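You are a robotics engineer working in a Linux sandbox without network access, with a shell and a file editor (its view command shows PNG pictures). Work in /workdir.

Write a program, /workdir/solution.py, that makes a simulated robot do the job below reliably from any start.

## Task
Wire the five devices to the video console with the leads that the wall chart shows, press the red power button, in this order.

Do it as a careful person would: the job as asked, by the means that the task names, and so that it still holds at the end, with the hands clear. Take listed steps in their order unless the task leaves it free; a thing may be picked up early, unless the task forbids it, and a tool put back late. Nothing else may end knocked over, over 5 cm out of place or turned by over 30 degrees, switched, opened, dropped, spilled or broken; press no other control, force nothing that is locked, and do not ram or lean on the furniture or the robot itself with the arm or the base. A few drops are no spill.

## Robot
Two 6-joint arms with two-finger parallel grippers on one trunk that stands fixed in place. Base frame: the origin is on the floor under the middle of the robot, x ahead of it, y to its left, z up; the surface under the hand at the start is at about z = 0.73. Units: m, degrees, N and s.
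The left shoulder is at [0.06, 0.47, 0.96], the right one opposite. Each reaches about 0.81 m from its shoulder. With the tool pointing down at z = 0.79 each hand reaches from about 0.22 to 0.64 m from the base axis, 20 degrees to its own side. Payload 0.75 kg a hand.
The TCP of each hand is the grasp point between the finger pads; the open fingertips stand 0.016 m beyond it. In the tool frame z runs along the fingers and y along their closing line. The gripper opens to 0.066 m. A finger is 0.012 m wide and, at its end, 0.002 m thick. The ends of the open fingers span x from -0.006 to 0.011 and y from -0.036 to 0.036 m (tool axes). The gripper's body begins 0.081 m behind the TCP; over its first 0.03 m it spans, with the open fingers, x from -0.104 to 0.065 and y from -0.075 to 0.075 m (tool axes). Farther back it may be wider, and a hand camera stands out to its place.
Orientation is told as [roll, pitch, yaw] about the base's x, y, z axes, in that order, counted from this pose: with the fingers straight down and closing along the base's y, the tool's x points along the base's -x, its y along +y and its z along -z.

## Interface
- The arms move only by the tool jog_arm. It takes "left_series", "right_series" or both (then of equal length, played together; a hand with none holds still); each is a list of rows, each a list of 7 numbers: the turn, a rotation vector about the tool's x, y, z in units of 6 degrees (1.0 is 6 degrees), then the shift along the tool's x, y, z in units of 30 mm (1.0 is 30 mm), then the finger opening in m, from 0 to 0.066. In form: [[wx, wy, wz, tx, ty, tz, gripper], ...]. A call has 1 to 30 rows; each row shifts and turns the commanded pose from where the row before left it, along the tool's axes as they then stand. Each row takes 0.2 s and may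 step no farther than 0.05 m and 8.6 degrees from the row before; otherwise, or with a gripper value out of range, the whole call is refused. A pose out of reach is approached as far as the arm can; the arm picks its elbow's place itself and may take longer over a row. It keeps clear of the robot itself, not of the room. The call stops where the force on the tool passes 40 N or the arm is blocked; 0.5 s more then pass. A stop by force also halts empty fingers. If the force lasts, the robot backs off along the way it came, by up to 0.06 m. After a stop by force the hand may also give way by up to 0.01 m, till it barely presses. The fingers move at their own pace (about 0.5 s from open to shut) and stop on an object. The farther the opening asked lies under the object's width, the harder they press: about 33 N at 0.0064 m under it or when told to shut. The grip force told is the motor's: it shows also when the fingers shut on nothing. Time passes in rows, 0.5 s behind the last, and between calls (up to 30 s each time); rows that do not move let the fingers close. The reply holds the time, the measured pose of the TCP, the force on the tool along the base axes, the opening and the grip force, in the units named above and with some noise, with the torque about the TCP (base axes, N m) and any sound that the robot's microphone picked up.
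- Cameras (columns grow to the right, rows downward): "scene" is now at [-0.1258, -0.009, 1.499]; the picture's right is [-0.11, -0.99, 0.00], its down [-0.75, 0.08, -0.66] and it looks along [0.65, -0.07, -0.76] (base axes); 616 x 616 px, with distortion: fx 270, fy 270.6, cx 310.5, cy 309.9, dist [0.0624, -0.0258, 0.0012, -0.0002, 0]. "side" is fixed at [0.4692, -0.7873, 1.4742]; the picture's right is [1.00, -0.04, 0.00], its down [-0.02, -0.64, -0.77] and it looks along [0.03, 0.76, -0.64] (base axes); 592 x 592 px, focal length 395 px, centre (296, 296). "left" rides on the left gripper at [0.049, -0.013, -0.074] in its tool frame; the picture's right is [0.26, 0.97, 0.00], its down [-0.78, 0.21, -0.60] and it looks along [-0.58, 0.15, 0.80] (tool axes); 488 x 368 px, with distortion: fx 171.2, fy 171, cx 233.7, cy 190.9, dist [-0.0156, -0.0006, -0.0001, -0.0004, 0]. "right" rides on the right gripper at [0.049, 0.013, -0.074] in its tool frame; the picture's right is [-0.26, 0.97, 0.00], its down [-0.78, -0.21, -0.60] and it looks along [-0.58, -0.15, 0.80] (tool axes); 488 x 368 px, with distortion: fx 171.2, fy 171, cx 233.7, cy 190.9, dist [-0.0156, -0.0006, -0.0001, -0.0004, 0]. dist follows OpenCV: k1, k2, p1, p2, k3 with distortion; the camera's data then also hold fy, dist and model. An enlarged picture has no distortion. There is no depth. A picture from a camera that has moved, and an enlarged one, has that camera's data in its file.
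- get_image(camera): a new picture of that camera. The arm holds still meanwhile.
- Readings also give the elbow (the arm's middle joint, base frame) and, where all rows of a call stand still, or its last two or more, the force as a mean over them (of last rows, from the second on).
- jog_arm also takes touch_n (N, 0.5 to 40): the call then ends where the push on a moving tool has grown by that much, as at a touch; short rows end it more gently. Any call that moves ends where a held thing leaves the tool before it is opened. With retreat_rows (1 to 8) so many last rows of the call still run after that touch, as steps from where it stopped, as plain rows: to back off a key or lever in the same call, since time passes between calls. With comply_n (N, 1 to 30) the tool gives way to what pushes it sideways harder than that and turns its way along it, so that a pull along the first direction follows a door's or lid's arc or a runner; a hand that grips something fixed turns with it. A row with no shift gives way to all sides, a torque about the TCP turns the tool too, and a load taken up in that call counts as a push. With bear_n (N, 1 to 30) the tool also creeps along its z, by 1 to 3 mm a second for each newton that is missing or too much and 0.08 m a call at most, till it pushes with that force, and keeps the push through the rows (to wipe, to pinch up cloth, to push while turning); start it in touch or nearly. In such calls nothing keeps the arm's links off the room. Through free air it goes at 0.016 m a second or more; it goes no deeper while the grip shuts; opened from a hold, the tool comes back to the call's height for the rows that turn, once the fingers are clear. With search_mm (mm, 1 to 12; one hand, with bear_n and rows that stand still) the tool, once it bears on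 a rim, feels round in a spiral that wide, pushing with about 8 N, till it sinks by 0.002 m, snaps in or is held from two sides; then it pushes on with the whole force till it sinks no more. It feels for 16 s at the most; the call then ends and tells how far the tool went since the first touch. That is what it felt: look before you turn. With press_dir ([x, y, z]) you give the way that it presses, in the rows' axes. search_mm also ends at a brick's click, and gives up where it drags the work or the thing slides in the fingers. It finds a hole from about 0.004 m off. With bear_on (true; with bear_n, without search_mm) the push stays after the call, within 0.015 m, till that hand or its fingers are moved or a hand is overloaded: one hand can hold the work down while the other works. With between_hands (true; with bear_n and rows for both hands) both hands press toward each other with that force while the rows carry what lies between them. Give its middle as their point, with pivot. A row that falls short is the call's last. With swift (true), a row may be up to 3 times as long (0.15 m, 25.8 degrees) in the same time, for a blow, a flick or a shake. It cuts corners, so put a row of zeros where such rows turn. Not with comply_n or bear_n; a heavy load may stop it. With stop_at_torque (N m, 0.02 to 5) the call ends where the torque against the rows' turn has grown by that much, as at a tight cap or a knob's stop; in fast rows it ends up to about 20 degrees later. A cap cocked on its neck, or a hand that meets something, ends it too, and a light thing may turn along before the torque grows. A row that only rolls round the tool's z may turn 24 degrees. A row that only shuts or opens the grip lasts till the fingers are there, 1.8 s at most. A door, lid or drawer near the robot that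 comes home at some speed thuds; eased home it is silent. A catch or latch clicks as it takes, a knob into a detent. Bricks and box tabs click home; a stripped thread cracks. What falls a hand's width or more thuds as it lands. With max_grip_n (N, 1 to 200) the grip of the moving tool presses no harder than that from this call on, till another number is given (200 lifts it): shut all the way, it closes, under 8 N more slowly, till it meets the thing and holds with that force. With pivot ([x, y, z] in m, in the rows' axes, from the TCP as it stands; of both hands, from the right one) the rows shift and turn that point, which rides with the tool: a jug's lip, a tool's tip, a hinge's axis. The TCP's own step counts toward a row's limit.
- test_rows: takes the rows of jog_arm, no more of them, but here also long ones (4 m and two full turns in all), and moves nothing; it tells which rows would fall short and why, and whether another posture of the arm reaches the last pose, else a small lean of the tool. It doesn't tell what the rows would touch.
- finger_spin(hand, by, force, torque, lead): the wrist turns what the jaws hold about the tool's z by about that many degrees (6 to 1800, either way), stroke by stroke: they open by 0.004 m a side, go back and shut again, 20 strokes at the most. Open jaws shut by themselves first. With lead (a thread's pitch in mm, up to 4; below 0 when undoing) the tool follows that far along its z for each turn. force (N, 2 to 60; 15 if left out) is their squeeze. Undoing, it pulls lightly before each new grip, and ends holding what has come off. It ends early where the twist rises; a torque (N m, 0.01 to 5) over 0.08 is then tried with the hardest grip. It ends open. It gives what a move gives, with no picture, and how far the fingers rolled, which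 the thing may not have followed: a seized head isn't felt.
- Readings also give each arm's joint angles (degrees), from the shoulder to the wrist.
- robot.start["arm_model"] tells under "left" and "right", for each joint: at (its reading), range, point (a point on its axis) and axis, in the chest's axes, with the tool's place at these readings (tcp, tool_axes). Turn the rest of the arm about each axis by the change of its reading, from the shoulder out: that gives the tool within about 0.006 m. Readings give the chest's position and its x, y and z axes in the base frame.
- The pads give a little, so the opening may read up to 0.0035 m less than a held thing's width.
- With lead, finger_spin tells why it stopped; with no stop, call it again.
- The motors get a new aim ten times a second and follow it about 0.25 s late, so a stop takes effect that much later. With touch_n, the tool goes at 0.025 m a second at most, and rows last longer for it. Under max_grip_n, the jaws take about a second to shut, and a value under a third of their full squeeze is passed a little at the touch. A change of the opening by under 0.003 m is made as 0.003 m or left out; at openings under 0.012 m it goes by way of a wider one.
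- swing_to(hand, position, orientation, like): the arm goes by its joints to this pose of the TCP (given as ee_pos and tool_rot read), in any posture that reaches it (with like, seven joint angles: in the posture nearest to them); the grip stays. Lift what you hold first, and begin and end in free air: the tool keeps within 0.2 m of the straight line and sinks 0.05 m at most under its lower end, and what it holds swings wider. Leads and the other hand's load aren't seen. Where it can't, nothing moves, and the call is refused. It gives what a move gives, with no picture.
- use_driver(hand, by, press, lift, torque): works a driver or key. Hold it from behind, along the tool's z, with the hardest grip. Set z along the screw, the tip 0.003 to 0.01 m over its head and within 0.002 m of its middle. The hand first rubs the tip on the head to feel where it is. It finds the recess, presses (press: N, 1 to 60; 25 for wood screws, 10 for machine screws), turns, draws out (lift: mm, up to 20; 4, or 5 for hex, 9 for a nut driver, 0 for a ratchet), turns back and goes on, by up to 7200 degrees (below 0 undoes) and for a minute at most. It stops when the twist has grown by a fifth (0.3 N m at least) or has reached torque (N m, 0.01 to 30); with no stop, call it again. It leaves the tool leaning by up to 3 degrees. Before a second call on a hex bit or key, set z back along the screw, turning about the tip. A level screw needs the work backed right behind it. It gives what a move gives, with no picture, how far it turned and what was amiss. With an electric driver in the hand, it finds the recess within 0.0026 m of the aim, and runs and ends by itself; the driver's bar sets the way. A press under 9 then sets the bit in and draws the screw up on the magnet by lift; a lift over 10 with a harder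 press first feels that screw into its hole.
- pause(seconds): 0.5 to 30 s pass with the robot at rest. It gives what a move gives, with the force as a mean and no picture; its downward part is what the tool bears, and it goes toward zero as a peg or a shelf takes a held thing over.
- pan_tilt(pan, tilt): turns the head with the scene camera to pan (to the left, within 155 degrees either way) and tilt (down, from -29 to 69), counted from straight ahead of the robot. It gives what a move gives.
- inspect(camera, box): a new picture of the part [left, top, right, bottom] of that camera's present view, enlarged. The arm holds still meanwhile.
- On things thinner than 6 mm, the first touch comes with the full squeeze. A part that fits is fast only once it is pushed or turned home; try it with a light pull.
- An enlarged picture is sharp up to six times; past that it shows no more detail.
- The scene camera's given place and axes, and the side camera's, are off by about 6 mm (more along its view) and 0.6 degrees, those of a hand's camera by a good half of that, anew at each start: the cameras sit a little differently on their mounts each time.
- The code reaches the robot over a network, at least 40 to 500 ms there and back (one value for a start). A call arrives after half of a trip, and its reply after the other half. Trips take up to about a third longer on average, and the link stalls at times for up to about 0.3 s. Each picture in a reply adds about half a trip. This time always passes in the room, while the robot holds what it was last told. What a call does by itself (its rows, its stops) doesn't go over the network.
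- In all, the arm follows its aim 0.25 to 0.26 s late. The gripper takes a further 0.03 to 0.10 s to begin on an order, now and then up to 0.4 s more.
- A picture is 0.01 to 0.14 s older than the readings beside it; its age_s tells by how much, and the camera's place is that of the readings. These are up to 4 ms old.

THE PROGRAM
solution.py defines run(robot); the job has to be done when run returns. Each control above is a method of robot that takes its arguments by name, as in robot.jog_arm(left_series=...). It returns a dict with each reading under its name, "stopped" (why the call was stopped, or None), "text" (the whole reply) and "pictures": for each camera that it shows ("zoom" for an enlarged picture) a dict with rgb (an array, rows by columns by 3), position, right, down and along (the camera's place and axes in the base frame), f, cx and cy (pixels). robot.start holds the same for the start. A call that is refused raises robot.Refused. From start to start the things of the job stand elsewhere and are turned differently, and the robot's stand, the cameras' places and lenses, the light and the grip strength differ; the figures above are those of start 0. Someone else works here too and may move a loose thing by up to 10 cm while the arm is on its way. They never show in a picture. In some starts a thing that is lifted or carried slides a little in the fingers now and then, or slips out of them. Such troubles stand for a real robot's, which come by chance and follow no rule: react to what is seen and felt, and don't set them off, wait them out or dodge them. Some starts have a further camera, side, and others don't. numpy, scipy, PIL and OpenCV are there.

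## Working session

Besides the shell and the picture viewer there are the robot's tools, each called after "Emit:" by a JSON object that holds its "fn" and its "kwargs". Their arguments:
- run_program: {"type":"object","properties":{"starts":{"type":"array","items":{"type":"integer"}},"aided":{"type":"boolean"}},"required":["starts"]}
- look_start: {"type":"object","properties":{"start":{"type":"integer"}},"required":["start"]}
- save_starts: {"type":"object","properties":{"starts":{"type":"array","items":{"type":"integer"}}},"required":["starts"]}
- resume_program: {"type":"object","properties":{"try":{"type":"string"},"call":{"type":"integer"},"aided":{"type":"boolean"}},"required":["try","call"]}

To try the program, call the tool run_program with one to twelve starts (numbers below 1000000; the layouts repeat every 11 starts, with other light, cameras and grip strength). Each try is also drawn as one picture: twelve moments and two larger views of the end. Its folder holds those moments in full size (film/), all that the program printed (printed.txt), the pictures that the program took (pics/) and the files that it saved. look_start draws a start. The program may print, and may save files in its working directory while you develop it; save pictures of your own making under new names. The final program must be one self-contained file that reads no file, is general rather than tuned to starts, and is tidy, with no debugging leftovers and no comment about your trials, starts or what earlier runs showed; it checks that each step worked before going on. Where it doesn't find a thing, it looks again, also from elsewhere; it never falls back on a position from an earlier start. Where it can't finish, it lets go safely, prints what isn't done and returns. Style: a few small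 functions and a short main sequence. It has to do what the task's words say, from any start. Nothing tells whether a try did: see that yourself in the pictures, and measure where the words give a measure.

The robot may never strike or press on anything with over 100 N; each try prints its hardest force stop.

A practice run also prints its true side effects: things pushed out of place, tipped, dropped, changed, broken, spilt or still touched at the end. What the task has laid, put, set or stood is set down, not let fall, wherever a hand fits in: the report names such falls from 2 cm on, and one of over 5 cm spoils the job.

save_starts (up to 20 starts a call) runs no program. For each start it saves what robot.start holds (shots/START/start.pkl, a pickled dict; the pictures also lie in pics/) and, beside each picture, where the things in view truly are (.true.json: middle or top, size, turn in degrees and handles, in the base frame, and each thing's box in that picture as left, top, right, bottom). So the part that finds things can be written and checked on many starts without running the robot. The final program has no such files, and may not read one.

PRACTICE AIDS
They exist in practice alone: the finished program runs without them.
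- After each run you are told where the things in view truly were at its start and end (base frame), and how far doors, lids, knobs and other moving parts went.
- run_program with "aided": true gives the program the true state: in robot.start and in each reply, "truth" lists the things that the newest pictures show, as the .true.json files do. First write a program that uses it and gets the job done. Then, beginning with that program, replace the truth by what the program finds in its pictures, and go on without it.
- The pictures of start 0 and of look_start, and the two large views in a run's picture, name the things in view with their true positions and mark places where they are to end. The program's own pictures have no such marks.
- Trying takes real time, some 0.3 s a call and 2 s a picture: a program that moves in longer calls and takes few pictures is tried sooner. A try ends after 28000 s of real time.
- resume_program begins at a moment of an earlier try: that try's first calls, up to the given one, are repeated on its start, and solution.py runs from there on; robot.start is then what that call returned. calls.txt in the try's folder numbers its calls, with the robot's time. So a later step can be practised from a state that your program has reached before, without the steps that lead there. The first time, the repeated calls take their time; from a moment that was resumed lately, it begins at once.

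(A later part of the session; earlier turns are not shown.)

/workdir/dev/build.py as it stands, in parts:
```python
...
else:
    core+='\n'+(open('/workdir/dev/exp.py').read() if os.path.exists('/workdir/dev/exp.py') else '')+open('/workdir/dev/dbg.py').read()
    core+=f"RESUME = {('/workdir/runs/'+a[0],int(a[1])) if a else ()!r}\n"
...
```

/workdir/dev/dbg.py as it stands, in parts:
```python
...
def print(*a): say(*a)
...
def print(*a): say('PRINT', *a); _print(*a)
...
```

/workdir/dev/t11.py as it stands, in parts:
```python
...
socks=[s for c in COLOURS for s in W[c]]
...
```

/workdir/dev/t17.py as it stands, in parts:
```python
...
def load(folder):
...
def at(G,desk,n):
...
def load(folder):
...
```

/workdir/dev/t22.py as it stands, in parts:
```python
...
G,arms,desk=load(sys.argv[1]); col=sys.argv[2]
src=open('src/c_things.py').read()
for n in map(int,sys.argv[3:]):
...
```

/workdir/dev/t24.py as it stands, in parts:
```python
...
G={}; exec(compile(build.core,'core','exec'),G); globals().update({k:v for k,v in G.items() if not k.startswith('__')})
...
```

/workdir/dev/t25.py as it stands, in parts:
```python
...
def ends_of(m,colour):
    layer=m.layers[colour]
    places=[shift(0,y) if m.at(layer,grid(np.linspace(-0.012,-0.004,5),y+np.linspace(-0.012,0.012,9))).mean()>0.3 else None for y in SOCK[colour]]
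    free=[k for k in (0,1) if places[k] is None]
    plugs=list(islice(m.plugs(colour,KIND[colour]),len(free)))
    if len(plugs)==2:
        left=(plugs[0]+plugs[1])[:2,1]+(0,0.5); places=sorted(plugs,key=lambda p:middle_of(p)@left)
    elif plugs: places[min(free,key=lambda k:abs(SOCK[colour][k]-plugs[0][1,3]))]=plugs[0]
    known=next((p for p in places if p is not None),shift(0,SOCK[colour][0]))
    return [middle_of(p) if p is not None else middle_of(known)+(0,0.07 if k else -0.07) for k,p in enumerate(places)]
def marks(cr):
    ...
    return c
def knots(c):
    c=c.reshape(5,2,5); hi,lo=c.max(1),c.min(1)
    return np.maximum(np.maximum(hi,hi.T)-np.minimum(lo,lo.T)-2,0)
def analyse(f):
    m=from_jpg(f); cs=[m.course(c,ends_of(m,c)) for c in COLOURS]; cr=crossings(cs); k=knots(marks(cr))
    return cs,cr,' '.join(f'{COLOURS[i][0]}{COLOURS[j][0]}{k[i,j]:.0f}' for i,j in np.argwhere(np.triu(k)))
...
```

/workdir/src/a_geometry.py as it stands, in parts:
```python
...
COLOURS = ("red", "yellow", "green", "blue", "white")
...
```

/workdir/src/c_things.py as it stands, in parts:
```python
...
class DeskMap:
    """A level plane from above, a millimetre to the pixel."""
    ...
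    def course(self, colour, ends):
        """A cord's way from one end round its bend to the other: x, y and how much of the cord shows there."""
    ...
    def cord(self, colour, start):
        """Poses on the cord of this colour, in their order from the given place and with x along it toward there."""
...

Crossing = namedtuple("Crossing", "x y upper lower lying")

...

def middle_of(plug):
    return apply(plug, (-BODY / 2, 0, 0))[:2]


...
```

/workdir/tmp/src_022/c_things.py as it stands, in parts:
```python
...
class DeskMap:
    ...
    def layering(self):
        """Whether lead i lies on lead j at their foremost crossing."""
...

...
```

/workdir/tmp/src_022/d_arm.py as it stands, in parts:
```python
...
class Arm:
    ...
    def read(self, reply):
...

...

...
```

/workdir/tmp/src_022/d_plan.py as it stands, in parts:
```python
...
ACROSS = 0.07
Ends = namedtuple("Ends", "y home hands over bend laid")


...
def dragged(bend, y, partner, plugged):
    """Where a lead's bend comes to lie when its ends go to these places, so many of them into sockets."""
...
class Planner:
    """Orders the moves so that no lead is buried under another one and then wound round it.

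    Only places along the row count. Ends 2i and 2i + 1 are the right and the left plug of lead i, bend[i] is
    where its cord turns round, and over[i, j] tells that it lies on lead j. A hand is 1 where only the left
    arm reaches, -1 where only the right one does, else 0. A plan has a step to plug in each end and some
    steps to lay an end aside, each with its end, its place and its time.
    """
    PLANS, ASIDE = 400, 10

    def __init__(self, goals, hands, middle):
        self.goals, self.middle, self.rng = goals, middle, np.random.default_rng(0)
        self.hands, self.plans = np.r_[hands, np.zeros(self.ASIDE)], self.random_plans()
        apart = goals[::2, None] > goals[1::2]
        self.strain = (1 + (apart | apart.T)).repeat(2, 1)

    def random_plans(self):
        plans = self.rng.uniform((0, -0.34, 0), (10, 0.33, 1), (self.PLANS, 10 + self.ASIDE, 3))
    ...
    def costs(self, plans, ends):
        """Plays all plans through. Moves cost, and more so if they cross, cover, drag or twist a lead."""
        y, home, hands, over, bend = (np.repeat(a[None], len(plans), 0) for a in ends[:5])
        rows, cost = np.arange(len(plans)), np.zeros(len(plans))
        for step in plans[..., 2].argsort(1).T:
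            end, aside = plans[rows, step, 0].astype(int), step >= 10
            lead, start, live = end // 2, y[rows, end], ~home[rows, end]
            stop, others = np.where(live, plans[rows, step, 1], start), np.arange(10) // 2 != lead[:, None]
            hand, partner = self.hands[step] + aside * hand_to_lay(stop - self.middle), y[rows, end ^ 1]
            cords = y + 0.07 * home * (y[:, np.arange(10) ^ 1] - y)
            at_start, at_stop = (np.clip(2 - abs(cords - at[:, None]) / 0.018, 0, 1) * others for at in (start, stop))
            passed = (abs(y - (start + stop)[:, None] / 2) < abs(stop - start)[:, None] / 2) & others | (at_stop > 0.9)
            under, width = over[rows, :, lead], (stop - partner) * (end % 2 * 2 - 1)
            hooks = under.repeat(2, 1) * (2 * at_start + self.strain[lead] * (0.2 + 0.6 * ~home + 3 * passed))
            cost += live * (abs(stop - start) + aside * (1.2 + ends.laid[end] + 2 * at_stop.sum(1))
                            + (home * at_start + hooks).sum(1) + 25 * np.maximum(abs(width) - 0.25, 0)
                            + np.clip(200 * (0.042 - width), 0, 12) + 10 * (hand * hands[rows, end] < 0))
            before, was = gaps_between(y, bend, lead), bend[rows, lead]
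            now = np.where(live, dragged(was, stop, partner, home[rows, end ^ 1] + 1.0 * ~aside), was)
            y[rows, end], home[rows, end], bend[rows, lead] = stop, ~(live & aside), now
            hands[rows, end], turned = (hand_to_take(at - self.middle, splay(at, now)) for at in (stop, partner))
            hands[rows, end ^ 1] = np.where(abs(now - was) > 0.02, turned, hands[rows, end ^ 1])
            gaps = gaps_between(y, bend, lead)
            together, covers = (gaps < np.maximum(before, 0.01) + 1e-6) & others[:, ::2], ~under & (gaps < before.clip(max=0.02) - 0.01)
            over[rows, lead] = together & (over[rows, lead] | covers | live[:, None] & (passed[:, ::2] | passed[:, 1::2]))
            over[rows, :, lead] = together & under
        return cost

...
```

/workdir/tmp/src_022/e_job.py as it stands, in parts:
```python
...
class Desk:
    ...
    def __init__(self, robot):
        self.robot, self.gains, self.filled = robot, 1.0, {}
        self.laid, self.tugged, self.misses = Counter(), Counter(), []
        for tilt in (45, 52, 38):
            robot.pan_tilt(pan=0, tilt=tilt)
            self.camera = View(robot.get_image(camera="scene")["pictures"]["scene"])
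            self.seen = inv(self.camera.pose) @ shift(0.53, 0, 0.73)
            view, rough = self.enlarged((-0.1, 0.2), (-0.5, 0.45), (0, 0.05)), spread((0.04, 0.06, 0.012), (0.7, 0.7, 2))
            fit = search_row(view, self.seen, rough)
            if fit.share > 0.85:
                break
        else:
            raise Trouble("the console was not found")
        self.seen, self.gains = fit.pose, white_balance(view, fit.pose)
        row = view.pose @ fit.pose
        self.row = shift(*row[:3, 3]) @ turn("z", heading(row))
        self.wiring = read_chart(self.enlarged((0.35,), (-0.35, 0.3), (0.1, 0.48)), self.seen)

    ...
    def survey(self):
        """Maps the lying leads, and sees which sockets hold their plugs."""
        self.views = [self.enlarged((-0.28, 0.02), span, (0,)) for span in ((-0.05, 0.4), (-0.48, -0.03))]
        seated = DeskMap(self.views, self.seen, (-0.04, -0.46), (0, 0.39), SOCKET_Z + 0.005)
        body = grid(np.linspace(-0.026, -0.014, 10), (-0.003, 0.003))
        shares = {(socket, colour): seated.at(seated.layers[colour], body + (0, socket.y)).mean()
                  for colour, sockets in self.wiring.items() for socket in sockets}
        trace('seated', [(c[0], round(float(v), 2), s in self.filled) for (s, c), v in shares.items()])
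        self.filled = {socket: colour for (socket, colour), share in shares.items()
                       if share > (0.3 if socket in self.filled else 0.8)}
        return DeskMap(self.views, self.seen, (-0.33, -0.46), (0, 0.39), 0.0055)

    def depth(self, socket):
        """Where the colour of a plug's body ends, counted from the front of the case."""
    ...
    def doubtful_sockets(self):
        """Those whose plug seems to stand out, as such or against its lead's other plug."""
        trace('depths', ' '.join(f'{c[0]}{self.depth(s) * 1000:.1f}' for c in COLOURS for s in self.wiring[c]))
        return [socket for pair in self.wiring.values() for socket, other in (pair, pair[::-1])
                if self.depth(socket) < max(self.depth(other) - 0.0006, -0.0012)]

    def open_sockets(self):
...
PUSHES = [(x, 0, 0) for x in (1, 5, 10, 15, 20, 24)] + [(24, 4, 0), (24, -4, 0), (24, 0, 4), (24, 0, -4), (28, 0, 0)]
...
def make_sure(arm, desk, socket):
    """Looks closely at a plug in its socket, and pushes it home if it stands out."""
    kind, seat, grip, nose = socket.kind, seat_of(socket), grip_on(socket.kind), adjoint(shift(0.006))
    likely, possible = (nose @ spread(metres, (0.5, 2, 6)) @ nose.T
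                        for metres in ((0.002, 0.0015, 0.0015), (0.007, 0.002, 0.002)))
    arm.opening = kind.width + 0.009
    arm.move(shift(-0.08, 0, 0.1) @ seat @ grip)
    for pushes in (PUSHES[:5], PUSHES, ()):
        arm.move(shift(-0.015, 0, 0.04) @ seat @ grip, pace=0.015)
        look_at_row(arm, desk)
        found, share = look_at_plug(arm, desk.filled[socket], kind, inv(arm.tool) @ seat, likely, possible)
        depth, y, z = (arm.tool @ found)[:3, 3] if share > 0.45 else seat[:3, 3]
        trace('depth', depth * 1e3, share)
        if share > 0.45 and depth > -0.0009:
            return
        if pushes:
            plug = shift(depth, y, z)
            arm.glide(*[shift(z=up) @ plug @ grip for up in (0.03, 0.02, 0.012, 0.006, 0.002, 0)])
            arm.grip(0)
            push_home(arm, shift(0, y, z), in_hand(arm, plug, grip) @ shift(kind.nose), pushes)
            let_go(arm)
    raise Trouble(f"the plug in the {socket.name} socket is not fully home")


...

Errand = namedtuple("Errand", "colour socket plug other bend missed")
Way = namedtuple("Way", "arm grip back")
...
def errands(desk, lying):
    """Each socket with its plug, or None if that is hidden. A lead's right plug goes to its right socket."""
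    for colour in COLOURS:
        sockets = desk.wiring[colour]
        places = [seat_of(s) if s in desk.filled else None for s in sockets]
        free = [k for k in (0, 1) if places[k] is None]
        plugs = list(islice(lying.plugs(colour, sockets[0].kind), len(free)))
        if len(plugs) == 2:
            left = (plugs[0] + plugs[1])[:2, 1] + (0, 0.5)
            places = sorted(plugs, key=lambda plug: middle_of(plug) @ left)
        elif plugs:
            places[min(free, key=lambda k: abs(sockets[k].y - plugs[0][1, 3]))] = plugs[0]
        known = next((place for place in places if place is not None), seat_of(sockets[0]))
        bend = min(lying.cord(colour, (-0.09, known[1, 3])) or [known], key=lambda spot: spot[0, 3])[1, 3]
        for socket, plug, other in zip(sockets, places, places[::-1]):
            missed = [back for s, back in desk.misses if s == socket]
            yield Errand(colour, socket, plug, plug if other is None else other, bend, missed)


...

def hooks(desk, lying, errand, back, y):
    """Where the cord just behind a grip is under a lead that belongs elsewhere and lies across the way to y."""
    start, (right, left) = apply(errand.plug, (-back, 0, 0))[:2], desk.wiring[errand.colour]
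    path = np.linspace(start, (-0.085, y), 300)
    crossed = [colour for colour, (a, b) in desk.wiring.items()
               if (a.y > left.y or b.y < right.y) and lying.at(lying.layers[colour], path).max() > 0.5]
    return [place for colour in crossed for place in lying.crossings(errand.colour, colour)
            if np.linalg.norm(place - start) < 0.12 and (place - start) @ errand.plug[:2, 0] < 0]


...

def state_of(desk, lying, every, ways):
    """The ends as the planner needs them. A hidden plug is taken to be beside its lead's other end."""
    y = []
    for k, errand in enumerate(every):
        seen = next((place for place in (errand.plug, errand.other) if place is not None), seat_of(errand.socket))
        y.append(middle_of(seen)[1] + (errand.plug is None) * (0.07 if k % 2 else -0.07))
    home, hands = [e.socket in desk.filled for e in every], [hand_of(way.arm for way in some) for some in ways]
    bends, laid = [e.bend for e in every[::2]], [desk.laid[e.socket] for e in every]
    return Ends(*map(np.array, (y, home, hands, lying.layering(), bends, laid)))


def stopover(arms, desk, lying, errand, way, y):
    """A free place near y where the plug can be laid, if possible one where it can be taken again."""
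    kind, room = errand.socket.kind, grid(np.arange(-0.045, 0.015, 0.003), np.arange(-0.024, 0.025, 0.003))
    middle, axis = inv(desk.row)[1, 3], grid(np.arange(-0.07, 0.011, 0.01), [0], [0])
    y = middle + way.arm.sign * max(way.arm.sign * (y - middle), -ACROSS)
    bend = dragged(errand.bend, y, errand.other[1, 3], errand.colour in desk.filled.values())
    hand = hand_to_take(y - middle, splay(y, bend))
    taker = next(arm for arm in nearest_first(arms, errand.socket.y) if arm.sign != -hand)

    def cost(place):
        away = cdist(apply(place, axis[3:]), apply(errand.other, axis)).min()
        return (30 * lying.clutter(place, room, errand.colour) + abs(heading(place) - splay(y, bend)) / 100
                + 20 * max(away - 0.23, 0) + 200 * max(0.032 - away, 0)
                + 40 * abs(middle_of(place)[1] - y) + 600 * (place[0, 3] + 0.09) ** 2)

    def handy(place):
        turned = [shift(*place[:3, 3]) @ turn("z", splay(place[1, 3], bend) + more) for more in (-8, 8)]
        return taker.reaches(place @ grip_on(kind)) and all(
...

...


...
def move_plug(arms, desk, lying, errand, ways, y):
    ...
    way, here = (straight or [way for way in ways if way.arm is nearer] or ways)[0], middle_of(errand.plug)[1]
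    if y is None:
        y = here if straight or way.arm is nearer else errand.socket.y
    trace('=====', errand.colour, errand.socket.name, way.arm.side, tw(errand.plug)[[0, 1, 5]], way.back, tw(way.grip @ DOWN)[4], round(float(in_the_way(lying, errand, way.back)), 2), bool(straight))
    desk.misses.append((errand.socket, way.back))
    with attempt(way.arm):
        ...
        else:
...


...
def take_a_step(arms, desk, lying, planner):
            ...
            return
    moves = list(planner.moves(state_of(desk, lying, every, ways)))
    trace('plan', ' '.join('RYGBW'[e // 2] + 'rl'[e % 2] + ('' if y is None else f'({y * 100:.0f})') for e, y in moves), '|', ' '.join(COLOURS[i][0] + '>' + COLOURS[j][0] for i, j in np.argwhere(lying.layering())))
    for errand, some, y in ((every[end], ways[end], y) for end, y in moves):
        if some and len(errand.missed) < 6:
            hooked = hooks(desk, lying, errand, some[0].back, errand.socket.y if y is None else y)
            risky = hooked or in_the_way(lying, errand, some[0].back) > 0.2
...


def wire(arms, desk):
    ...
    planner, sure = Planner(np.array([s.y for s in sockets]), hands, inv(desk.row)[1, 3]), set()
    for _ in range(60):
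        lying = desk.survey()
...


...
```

View /workdir/tmp/a.png

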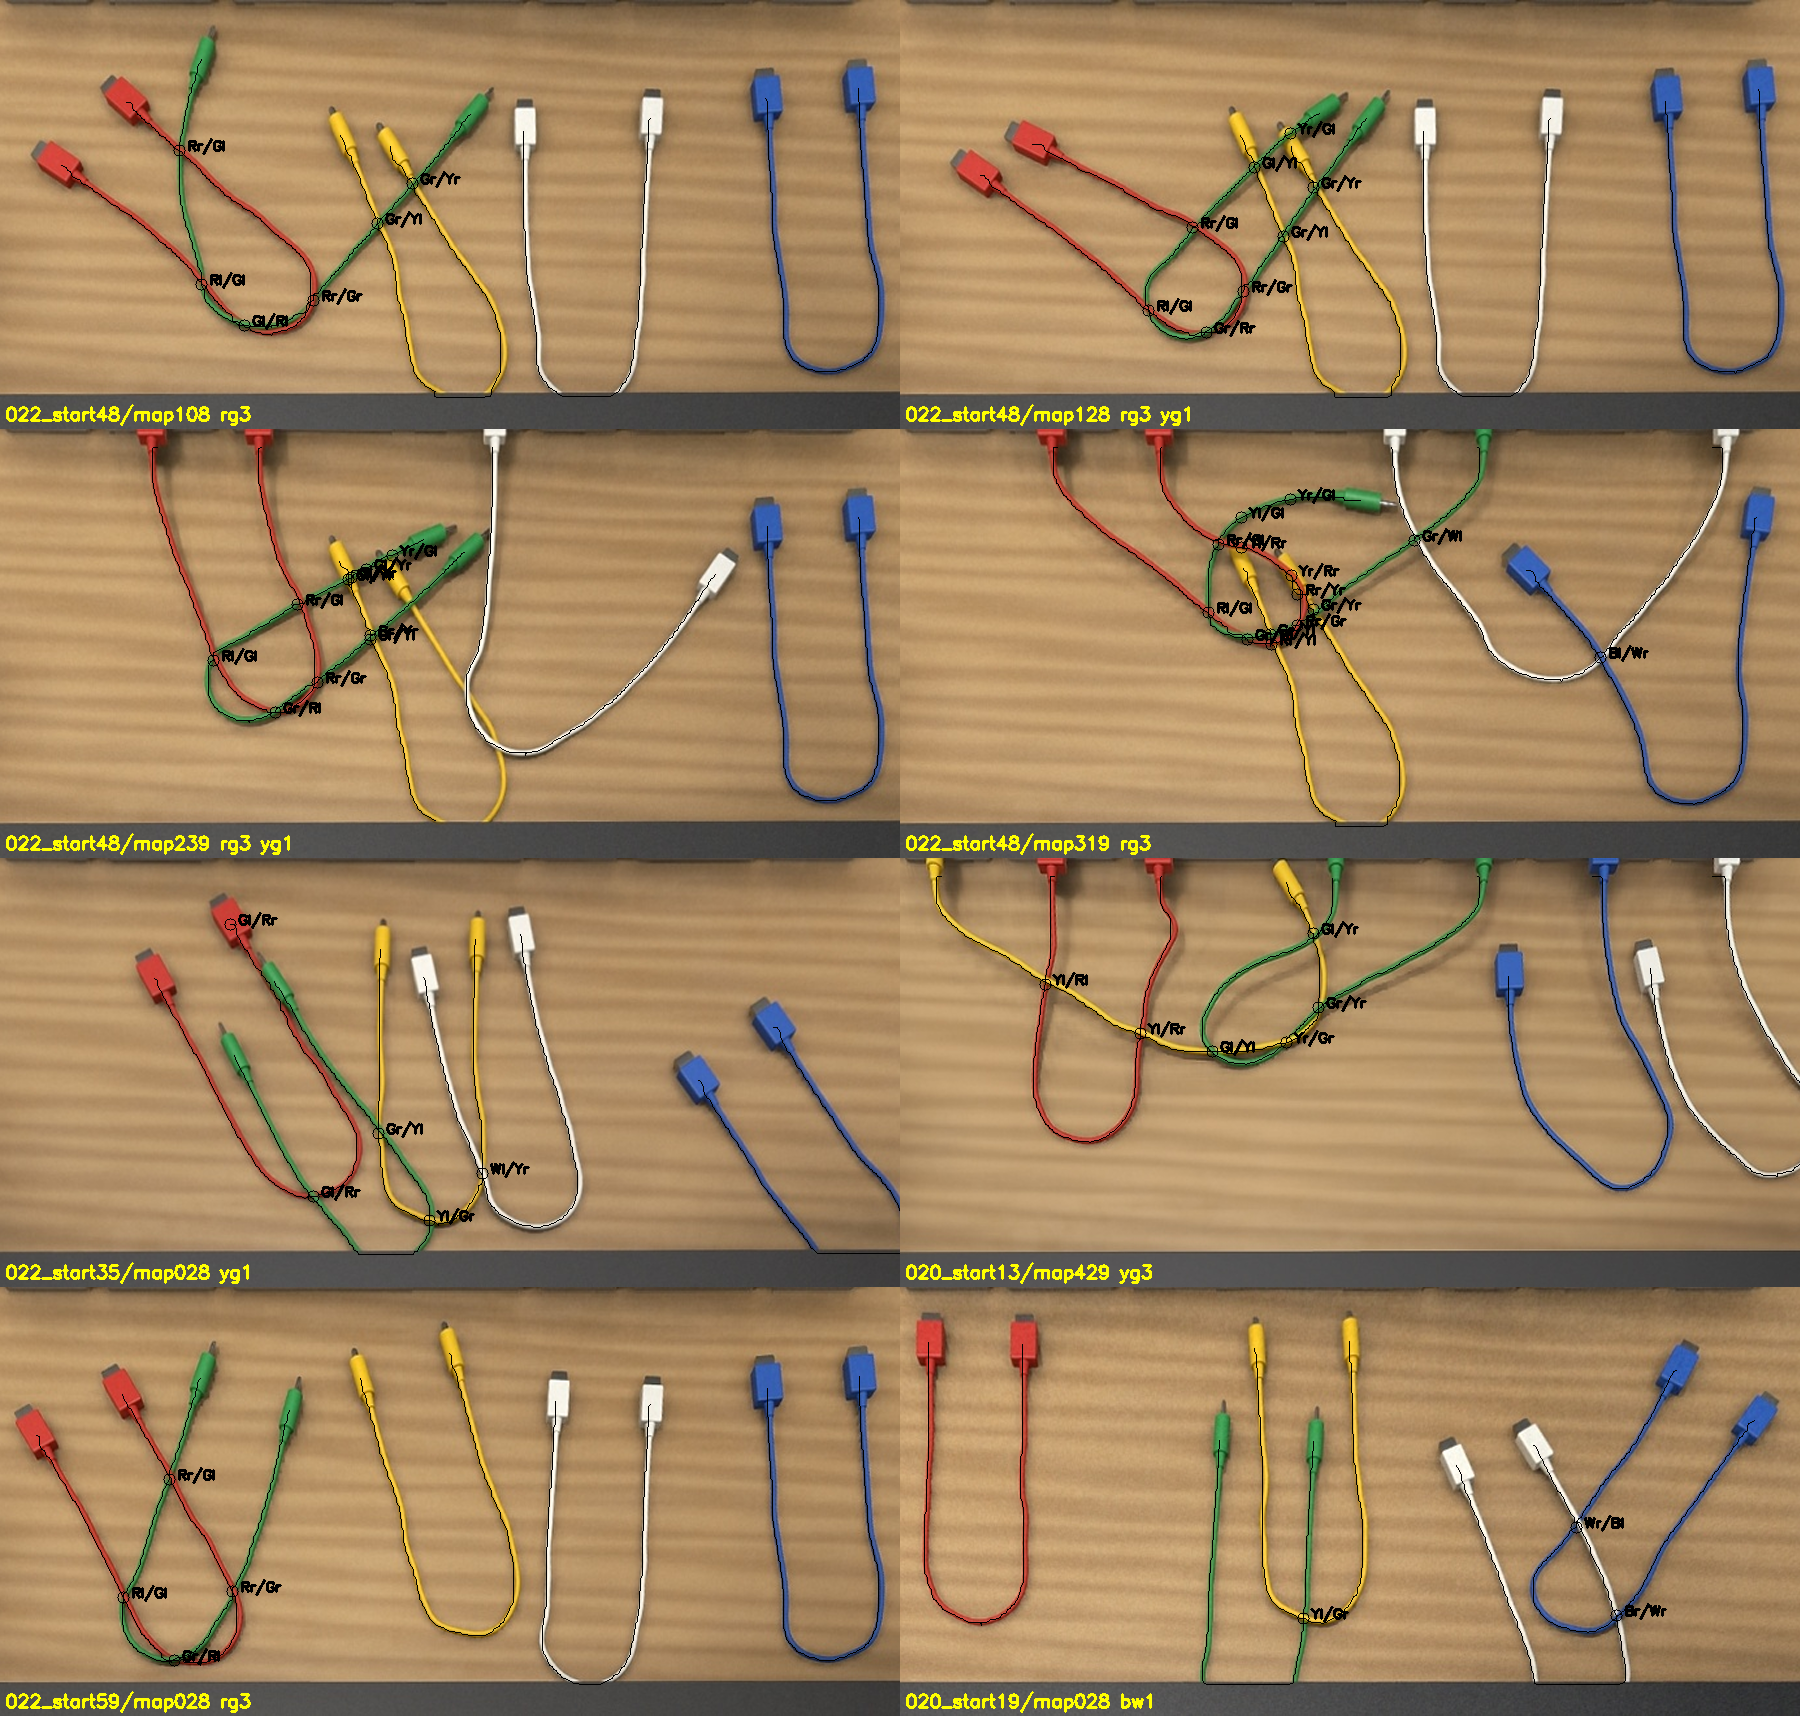

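```bash
cd /workdir/dev && sed -i 's/return \[middle_of(p) if p is not None else middle_of(known)/return [p[:2,3] if p is not None else known[:2,3]/' t25.py && (python3 t25.py -t 022_start48 022_start67 022_start59 022_start24 022_start35 020_start13 > ../tmp/k1.txt & python3 t25.py -t 020_start19 020_start25 020_start27 020_start28 020_start31 020_start32 020_start45 019_start18 019_start11 > ../tmp/k2.txt; wait) ; cat ../tmp/k1.txt ../tmp/k2.txt | sed 's/ | / /g'
cat > t26.py <<'E'
from t17 import *
import sys
run=sys.argv[1]; G,arms,desk=load(run)
for n in G['maps']:
    at(G,desk,n)
    print(n,' '.join(f"{c[0]}{desk.depth(s)*1000:5.1f}" if s in desk.filled else '   .  ' for c in G['COLOURS'] for s in desk.wiring[c]))
E
python3 t26.py 022_start48 | tail -11
```

```text
022_start48 028:rg3 048:rg3 068:rg3 088:rg3 108:rg3 128:rg3 159:rg3 yg1 179:rg3 yg1 209:rg3 yg1 239:rg3 yg1 259:rg3 yg1 289:rg3 yg1 319:ry1 rg3 335:ry1 355:ry1 rg3 386:ry1 rg3 416:ry1 rg3 434:rg3 454:rg3 484:ry1 rg3 yg1 514:ry1 rg3 yg1 544:ry1 rg3 yg1
022_start67 028:rg3 048:rg3 068:rg3 099:rg3 119:rg3 148:rg3 168:rg3 188:rg3 218:rg3 248:rg3 278:rg3 308:ry1 rg3 324:rg3 344:rg3 364:rg3 394:- 410:yg1 426:yg1 442:- 462:- 470:- 490:ry1 rg2 yg1 506:ry1 rg2 522:ry1 rg2 538:ry1 rg2 568:rg1 576:rg1 592:rg3 623:rg5 631:rg5 650:rg3 668:rg3 684:rg3 729:rg5 761:rg5 yg1 814:rg5 yg1
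022_start59 028:rg3 048:rg3 068:rg3 098:rg3 118:rg3 148:rg3 168:rg3 188:rg3 218:rg3 248:rg3 268:rg3 288:rg3 318:yg1 348:yg1 370:- 400:- 416:yg1 432:- 447:- 467:- 498:ry1 yg3 528:- 548:yg1 579:yg1
022_start24 028:yg1 048:yg1 068:yg1 098:yg1 127:yg1 147:yg1 177:yg1 197:yg1 213:yg1 229:yg1 245:yg1 265:yg1 285:rg1 305:rg1 336:ry1 356:- 386:- 406:- 426:- 446:- 476:- 506:- 536:- 590:- 621:- 649:-
022_start35 028:yg1 048:yg1 078:yg1 109:yg1 129:yg1 159:yg1 189:- 219:- 239:- 269:- 299:- 329:- 371:- 402:- 411:-
020_start13 028:yg1 048:yg1 068:yg1 098:yg1 128:yg1 148:yg1 178:yg1 193:yg1 209:yg1 229:yg1 249:yg1 269:yg3 299:yg3 329:yg3 349:yg3 369:yg2 399:yg3 429:yg3 445:yg3 475:yg2 505:yg5 535:yg5 565:yg5 574:yg5
020_start19 028:bw1 058:bw1 078:bw2 113:bw2 143:bw2 163:bw2 193:- 213:yg2 244:- 264:- 294:- 324:- 354:bw3 396:bw3 425:bw1 434:- 443:bw5
020_start25 028:yg1 048:yg1 079:yg1 099:yg1 119:yg1 140:- 170:- 200:- 230:- 262:- 297:- 327:- 357:- 377:- 420:- 451:- 460:-
020_start27 028:- 059:- 079:- 109:- 129:- 162:- 193:- 223:- 253:- 305:- 325:- 345:- 375:- 408:- 437:- 486:- 514:-
020_start28 028:bw1 048:bw1 068:- 088:- 108:- 139:- 159:- 202:- 232:- 262:- 282:- 312:- 354:- 384:- 414:- 444:- 487:- 515:-
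020_start31 028:- 048:- 068:- 088:- 118:- 138:- 167:- 187:- 217:- 237:- 267:- 297:- 326:- 357:- 387:- 417:- 447:- 456:- 465:-
020_start32 028:- 058:bw1 078:- 098:- 118:- 138:- 158:- 188:- 218:- 248:- 278:- 308:- 338:- 368:- 399:- 430:- 439:-
020_start45 028:rg3 048:rg3 063:rg3 078:rg3 093:rg3 108:rg3 123:rg3 138:rg3 153:rg3 168:rg3 184:rg3 215:rg3 235:rg3 265:rg3 285:rg3 305:rg3 335:rg3 365:rg3 394:rg3 424:rg3 444:rg4 474:rg4 504:- 524:- 559:- 579:- 599:- 619:ry1 yg1 639:- 659:ry1 yg1 667:ry1 yg1 687:ry1 yg1 717:ry1 734:ry1 764:ry1 784:ry1 815:ry1 869:ry1
019_start18 028:yw1 048:- 068:- 088:- 118:- 148:- 168:- 197:- 226:- 256:- 276:- 306:- 336:- 356:- 386:- 416:- 436:- 465:- 474:- 502:- 511:-
019_start11 028:- 048:- 068:- 088:- 108:- 128:- 148:- 179:- 210:- 240:- 271:- 302:- 332:- 362:- 393:- 423:- 453:-
289 r -0.4 r -0.3    .      .      .      .      .      .   w -0.5 w -0.5
319 r -0.4 r -0.3    .      .   g  1.2    .      .      .   w -0.5 w -0.5
335 r -0.4 r -0.3    .      .   g  1.1    .      .      .   w -0.5 w -0.5
355 r -0.4 r -0.3    .      .   g  1.0    .      .      .   w -0.5 w -0.5
386 r -0.4 r -0.3    .      .   g  1.0 g  1.2    .      .   w -0.5 w -0.5
416 r -0.4 r -0.4    .      .   g  1.0 g  1.2 b  1.0    .   w -0.5 w -0.5
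434 r -0.3 r -0.2    .      .   g  0.1 g  0.6 b  1.1    .   w -0.5 w -0.5
454 r -0.3 r -0.4    .      .   g -0.0 g  0.6 b  1.1    .   w -0.5 w -0.5
484 r -0.4 r -0.3    .   y -0.2 g  0.1 g  0.5 b  1.0    .   w -0.5 w -0.5
514 r -0.4 r -0.4 y -0.3 y -0.2 g  0.1 g  0.6 b  1.1    .   w -0.5 w -0.5
544 r -0.4 r -0.4 y -0.3 y -0.3 g -0.1 g  0.5 b  0.9 b  0.8 w -0.5 w -0.5
```

```bash
cd /workdir && python3 - <<'E'
def sub(p,*pairs):
    s=open(p).read()
    for a,b in zip(pairs[::2],pairs[1::2]):
        assert s.count(a)==1,(p,a,s.count(a)); s=s.replace(a,b)
    open(p,'w').write(s)
p='src/c_things.py'; s=open(p).read()
a=s.index('Crossing = namedtuple'); b=s.index('def middle_of(plug):')
s=s[:a]+s[b:]; open(p,'w').write(s)
sub('src/d_plan.py',
'''Ends = namedtuple("Ends", "y home hands over bend laid")
''','''Ends = namedtuple("Ends", "y home hands over marks bend laid")
Crossing = namedtuple("Crossing", "place upper lower lying")


def crossings(courses):
    """Where the leg of one end passes over that of another. Each leg is thought to go on to the row, above all."""
    lines = [np.r_[[(0.01, course[0, 1], 2)], course, [(0.01, course[-1, 1], 2)]] for course in courses]
    for pair in combinations(range(len(lines)), 2):
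        a, b = (lines[k] @ (1, 1j, 0) + k * (3e-6 + 7e-6j) for k in pair)
        sides = [(np.diff(p).conj()[:, None] * (q - p[:-1, None])).imag > 0 for p, q in ((a, b), (b, a))]
        for steps in np.argwhere(np.diff(sides[0]) & np.diff(sides[1]).T):
            (_, lower, place), (shown, upper, _) = sorted(
                (lines[k][n:n + 2, 2].max(), 2 * k + int(n >= lines[k][:, 0].argmin()), tuple(lines[k][n, :2]))
                for k, n in zip(pair, steps))
            yield Crossing(place, upper, lower, shown < 2)


class Tangle:
    """How the leads lie on one another. Ends 2i and 2i + 1 are the right and the left plug of lead i.

    over[i, j] tells that lead i is on lead j at their foremost crossing. marks[e, j] is the Fox colouring of end e
    in its lead's pair with lead j: a leg that passes under another has its mark mirrored in the other's.
    Two leads are linked if their four marks span more than 2.
    """

    def __init__(self, courses):
        self.crossings, self.over = sorted(crossings(courses)), np.zeros((5, 5), bool)
        self.marks = 1 * (np.arange(10)[:, None] // 2 > np.arange(5))
        for _, upper, lower, lying in self.crossings:
            i, j = upper // 2, lower // 2
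            self.marks[lower, i] = 2 * self.marks[upper, j] - self.marks[lower, i]
            if lying:
                self.over[i, j], self.over[j, i] = True, False
''',
'''    """Orders the moves so that no lead is buried under another one and then wound round it.

    Only places along the row count. Ends 2i and 2i + 1 are the right and the left plug of lead i, bend[i] is
    where its cord turns round, and over[i, j] tells that it lies on lead j. A hand is 1 where only the left
    arm reaches, -1 where only the right one does, else 0. A plan has a step to plug in each end and some
    steps to lay an end aside, each with its end, its place and its time.
    """
    PLANS, ASIDE = 400, 10
''','''    """Orders the moves so that linked leads come apart, and that no lead is buried and then wound round another.

    Only places along the row count. bend[i] is where the cord of lead i turns round. A hand is 1 where only the
    left arm reaches, -1 where only the right one does, else 0. A plan has a step to plug in each end and some
    steps to lay an end aside, each with its end, its place and its time.
    """
    PLANS, ASIDE = 400, 12
''',
'''        y, home, hands, over, bend = (np.repeat(a[None], len(plans), 0) for a in ends[:5])''',
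'''        y, home, hands, over, marks, bend = (np.repeat(a[None], len(plans), 0) for a in ends[:6])''',
'''            passed = (abs(y - (start + stop)[:, None] / 2) < abs(stop - start)[:, None] / 2) & others | (at_stop > 0.9)
''','''            crossed = (abs(y - (start + stop)[:, None] / 2) < abs(stop - start)[:, None] / 2) & others
            passed = crossed | (at_stop > 0.9)
            theirs, mine, partners = marks[rows, :, lead], marks[rows, end], marks[rows, end ^ 1]
            marks[rows, :, lead] = theirs = np.where(crossed, 2 * mine.repeat(2, 1) - theirs, theirs)
            links = np.clip(np.ptp([theirs[:, ::2], theirs[:, 1::2], mine, partners], axis=0) - 2, 0, 6)
            freed = (theirs[:, ::2] == theirs[:, 1::2]) & (mine != partners)
            last = live & ~aside & home[rows, end ^ 1]
            final = last[:, None] & home[:, ::2] & home[:, 1::2]
            cost += live * (((links > 0) + 0.25 * links) * (0.3 + 2.5 * final * self.strain[lead, ::2])).sum(1)
''',
'''            over[rows, lead] = together & (over[rows, lead] | covers | live[:, None] & (passed[:, ::2] | passed[:, 1::2]))
            over[rows, :, lead] = together & under
''','''            over[rows, lead] = together & ~freed & (over[rows, lead] | covers | live[:, None] & (passed[:, ::2] | passed[:, 1::2]))
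            over[rows, :, lead] = together & under | freed
''')
sub('src/e_job.py',
'Errand = namedtuple("Errand", "colour socket plug other bend missed")','Errand = namedtuple("Errand", "colour socket plug other course missed")',
'''        bend = min(lying.cord(colour, (-0.09, known[1, 3])) or [known], key=lambda spot: spot[0, 3])[1, 3]
''','''        course = lying.course(colour, [(known if place is None else place)[:2, 3] for place in places])
''',
'''plug if other is None else other, bend, missed)
''','''plug if other is None else other, course, missed)


def bend_of(errand):
    return errand.course[errand.course[:, 0].argmin(), 1]
''',
'''def hooks(desk, lying, errand, back, y):''','''def hooks(desk, lying, tangle, errand, back, y):''',
'''    path = np.linspace(start, (-0.085, y), 300)
    crossed = [colour for colour, (a, b) in desk.wiring.items()
               if (a.y > left.y or b.y < right.y) and lying.at(lying.layers[colour], path).max() > 0.5]
    return [place for colour in crossed for place in lying.crossings(errand.colour, colour)
            if np.linalg.norm(place - start) < 0.12 and (place - start) @ errand.plug[:2, 0] < 0]
''','''    path, lead = np.linspace(start, (-0.085, y), 300), COLOURS.index(errand.colour)
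    crossed = [COLOURS.index(colour) for colour, (a, b) in desk.wiring.items()
               if (a.y > left.y or b.y < right.y) and lying.at(lying.layers[colour], path).max() > 0.5]
    return [place for place, upper, lower, real in tangle.crossings
            if real and lower // 2 == lead and upper // 2 in crossed and tangle.over[upper // 2, lead]
            and np.linalg.norm(place - start) < 0.12 and (place - start) @ errand.plug[:2, 0] < 0]
''',
'def state_of(desk, lying, every, ways):','def state_of(desk, tangle, every, ways):',
'[e.bend for e in every[::2]]','[bend_of(e) for e in every[::2]]',
'(y, home, hands, lying.layering(), bends, laid)','(y, home, hands, tangle.over, tangle.marks, bends, laid)',
'dragged(errand.bend, y,','dragged(bend_of(errand), y,',
'''    moves = list(planner.moves(state_of(desk, lying, every, ways)))''','''    tangle = Tangle([errand.course for errand in every[::2]])
    moves = list(planner.moves(state_of(desk, tangle, every, ways)))''',
'np.argwhere(lying.layering())))','np.argwhere(tangle.over)), knots(tangle.marks))',
'hooks(desk, lying, errand, some[0].back','hooks(desk, lying, tangle, errand, some[0].back',
'''    if y is None:
        y = here if straight or way.arm is nearer else errand.socket.y
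''','''    if y is None:
        nudge = 0.01 * desk.laid[errand.socket] * np.sign(0.18 * nearer.sign - here)
        y = here + np.clip(nudge, -0.08, 0.08) if straight or way.arm is nearer else errand.socket.y
''',
# depth memory
'''        self.robot, self.gains, self.filled = robot, 1.0, {}''','''        self.robot, self.gains, self.filled, self.first_depths = robot, 1.0, {}, {}''',
'''        return DeskMap(self.views, self.seen, (-0.33''','''        self.first_depths = {socket: self.first_depths.get(socket, self.depth(socket)) for socket in self.filled}
        return DeskMap(self.views, self.seen, (-0.33''',
'''        """Those whose plug seems to stand out, as such or against its lead's other plug."""''','''        """Those whose plug seems to stand out, as such or against how deep its lead's plugs sat at first."""''',
'''        return [socket for pair in self.wiring.values() for socket, other in (pair, pair[::-1])
                if self.depth(socket) < max(self.depth(other) - 0.0006, -0.0012)]
''','''        return [socket for pair in self.wiring.values() for socket in pair
                if self.depth(socket) < max(-0.0006, *map(self.first_depths.get, pair)) - 0.0006]
''',
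'''    """Looks closely at a plug in its socket, and pushes it home if it stands out."""''','''    """Pushes a plug that seems to stand out of its socket, till a close look shows that it is home."""''',
'''    for pushes in (PUSHES[:5], PUSHES, ()):''','''    for tries, pushes in enumerate((PUSHES[:5], PUSHES, ())):''',
'''        if share > 0.45 and depth > -0.0009:''','''        if share > 0.45 and depth > (-0.0009 if tries else -0.0003):''',
'for _ in range(60):','for _ in range(80):')
open('dev/dbg.py','a').write('''
def knots(c):
    c = c.reshape(5, 2, 5); hi, lo = c.max(1), c.min(1); k = np.maximum(np.maximum(hi, hi.T) - np.minimum(lo, lo.T) - 2, 0)
    return ' '.join(f'{COLOURS[i][0]}{COLOURS[j][0]}{k[i,j]:.0f}' for i, j in np.argwhere(np.triu(k)))
''')
E
cat dev/t11.py; grep -h "depth " runs/02[02]*/log.txt runs/019*/log.txt | cut -c1-60 | head -40
```

```text
import sys; sys.path.insert(0,'dev'); a=sys.argv[1:]; sys.argv=['x']
import build,time,pickle; C=[]; trace=lambda *a:C.append(a[1]); exec(build.core.split('# ======================= development only')[0])
S=pickle.load(open('tmp/scenefits.pkl','rb'))
W=dict(red=[PORTS[0],DEVICES[1]],yellow=[PORTS[1],DEVICES[0]],green=[DEVICES[2],PORTS[3]],blue=[DEVICES[3],PORTS[2]],white=[DEVICES[4],PORTS[4]])
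socks=[s for c in COLOURS for s in W[c]]
def setup(s):
    d=pickle.load(open(f'runs/007_start{s}/survey.pkl','rb')); T,g=S[s]; V=[View(d[k]['pictures']['zoom'],g) for k in('left','right')]
    m=DeskMap(V,T,(-.33,-.46),(0,.39),.0055)
    class R: start=pickle.load(open(f'shots/{s}/start.pkl','rb'))
    desk=Desk.__new__(Desk); desk.wiring,desk.filled=W,{}; row=V[0].pose@T; desk.row=shift(*row[:3,3])@turn('z',heading(row))
    arms=[Arm(R,k) for k in('left','right')]
    for arm in arms: arm.row=desk.row
    desk.laid,desk.misses=Counter(),[]; every=list(errands(desk,m)); hands=[hand_of(arm for arm in arms if can_plug_in(arm,desk,s,grip_on(s.kind))) for s in socks]
    return state_of(desk,m,every,[grips(arms,desk,m,e) for e in every]),hands,inv(desk.row)[1,3]
if __name__=='__main__':
  for s in map(int,a) if a else range(11):
    E,hands,mid=setup(s); y=E.y
    print(s,f'mid {mid*100:.0f}',' '.join(COLOURS[i][0]+'>'+COLOURS[j][0] for i,j in np.argwhere(E.over)),' '.join(f"{'rygbw'[k]}{y[2*k+1]*100:.0f}{'R=L'[E.hands[2*k+1]+1]},{y[2*k]*100:.0f}{'R=L'[E.hands[2*k]+1]}~{E.bend[k]*100:.0f}" for k in (0,2,1,4,3)),''.join('R=L'[h+1] for h in hands))
    for seed in (0,1):
        P=Planner(np.array([s.y for s in socks]),hands,mid); P.rng=np.random.default_rng(seed); t=time.time(); M=list(P.moves(E))
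        print('   ',round(C[-1],1),' '.join('RYGBW'[e//2]+'rl'[e%2]+('' if p is None else f'({p*100:.0f})') for e,p in M),round(time.time()-t,1))
[569] depth -0.4967 0.9873
[429] depth -0.5772 0.918
[438] depth -0.1836 0.8917
[455] depth -0.1171 0.9517
[441] depth -4.3744 0.9485
[460] depth -4.5397 1.0
[481] depth -2.264 0.9856
[490] depth -2.8517 0.9531
[509] depth 0.6565 0.9333
[491] depth -1.0021 0.9514
[510] depth -0.5991 0.9866
[451] depth 0.4534 0.9449
[460] depth -0.2931 0.9679
[434] depth -0.6257 0.9615
[625] depth -1.1947 0.961
[644] depth -0.2397 0.9803
[406] depth -0.1985 0.9605
[765] depth -5.0986 0.651
[784] depth -4.4616 0.75
[809] depth 0.4212 1.0
[469] depth -0.3148 0.9728
[478] depth -1.5857 0.9605
[497] depth -0.5764 0.9934
[506] depth -0.614 0.9531
[549] depth -1.0251 0.9662
[568] depth -0.1583 1.0
```

```bash
cd /workdir && python3 - <<'E'
p='src/e_job.py'; s=open(p).read()
s=s.replace("if share > 0.45 and depth > (-0.0009 if tries else -0.0003):","if tries and share > 0.45 and depth > -0.0009:"); open(p,'w').write(s)
p='dev/t11.py'; s=open(p).read()
s=s.replace("state_of(desk,m,every,","state_of(desk,Tangle([e.course for e in every[::2]]),every,")
s=s.replace("if __name__","""def knots(c):
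    c = c.reshape(5, 2, 5); hi, lo = c.max(1), c.min(1); k = np.maximum(np.maximum(hi, hi.T) - np.minimum(lo, lo.T) - 2, 0)
    return ' '.join(f'{COLOURS[i][0]}{COLOURS[j][0]}{k[i,j]:.0f}' for i, j in np.argwhere(np.triu(k)))
def end_knots(E,M):
    y,c=E.y.copy(),E.marks.copy()
    for e,p in M:
        p=socks[e].y if p is None else p
        for f in range(10):
            if f//2!=e//2 and (y[f]-y[e])*(y[f]-p)<0: c[f,e//2]=2*c[e,f//2]-c[f,e//2]
        y[e]=p
    return knots(c)
if __name__""").replace("for h in hands))\n","for h in hands),knots(E.marks))\n").replace("round(time.time()-t,1))","round(time.time()-t,1),'end:',end_knots(E,M),flush=True)")
open(p,'w').write(s)
E
(OMP_NUM_THREADS=1 python3 dev/t11.py 1 2 8 > tmp/p1.txt 2>&1 & OMP_NUM_THREADS=1 python3 dev/t11.py 4 3 6 > tmp/p2.txt 2>&1; wait); cat tmp/p1.txt tmp/p2.txt
```

```text
1 mid -1 r>g r22L,16L~8 g11L,4L~16 y-1=,-8R~-13 w-16R,-23R~-25 b-30R,-37R~-33 LLLLRRR=RR rg3
    36.9 Rr(14) Rl Yl Yr(21) Wl Bl(-19) Wr Gr(-7) Gl(-3) Rr Gr Br Gl Yr Bl 51.6 end: rg3
    32.6 Rr(-4) Rl Gr(-8) Wl(-18) Gl(3) Rr Gr Gl(-11) Yl Yr Gl Wl Bl Wr Br 52.7 end: 
2 mid -1 g>r g>y w>y r17L,11L~5 g11=,8=~-3 y-0=,-8R~-5 w-4R,-11R~-13 b-24R,-30R~-40 LLLLRRR=RR yg1
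    14.2 Wr(-14) Bl(-20) Br Wl Gr(-4) Wr Yl Yr(21) Gr Gl Yr Bl Rl Rr 54.6 end: 
    15.4 Wr(-17) Wl Wr Gr(-4) Yl Yr(21) Gr Gl Bl Yr Br Rl Rr 51.6 end: 
8 mid 4 y>g w>b r27L,19L~22 g4=,-3=~-1 y2=,-6R~-4 w-14R,-20R~-26 b-31R,-36R~-24 LL=LRRRRRR bw1
    8.7 Rr Wl Rl Wr Bl(-20) Yl Gl(2) Yr Gr Br Gl Bl 56.7 end: 
    8.7 Wl Rr Wr Rl Bl(-19) Yl Gl(2) Yr Gr Br Gl Bl 65.2 end: 
4 mid -1 r>g r26L,19L~13 g13L,7L~16 y1=,-6R~-8 w-14R,-21R~-17 b-30R,-37R~-35 LLLLRRR=RR rg3
    23.3 Rr(6) Rl(10) Yl Yr(21) Gr(-7) Wl Gl(-3) Gr Gl Rl Rr Bl Wr Yr Br 57.9 end: 
    31.7 Yr(-3) Rr(-2) Gr(-7) Gl(3) Rr Wl Bl(-17) Wr Br Rl Gr Gl Yl Yr Bl 53.5 end: 
3 mid -2 g>y r25L,18L~20 g10L,3=~1 y-1L,-8R~-1 w-14R,-21R~-16 b-27R,-34R~-30 LLLLRRR=RR yg1
    17.6 Gr(-5) Yr(-8) Gl(2) Rr Rl Yl(13) Yr Yl Wl Gr Gl Bl Wr(-30) Br Wr 55.9 end: 
    17.6 Gr(-17) Gl(2) Rr Gr(-5) Yr(-8) Rl Yl Yr(6) Wl Gr Gl Bl Wr(-27) Br Yr Wr 55.3 end: 
6 mid -3 b>w r25L,18L~15 g12L,5L~2 y-2=,-10R~-7 w-15R,-22R~-25 b-29R,-35R~-27 LLLLRRRLRR bw1
    21.9 Gl(10) Yl Yr(21) Bl(-18) Gr(-6) Wl Br Gl(-1) Wr Gr Gl Bl(4) Bl Yr Rr Rl 57.3 end: 
    21.9 Gl(10) Bl(-18) Yl Yr(21) Gr(-6) Wl Br Wr Gl(-1) Gr Gl Bl(4) Bl Yr Rr Rl 62.6 end: 
```

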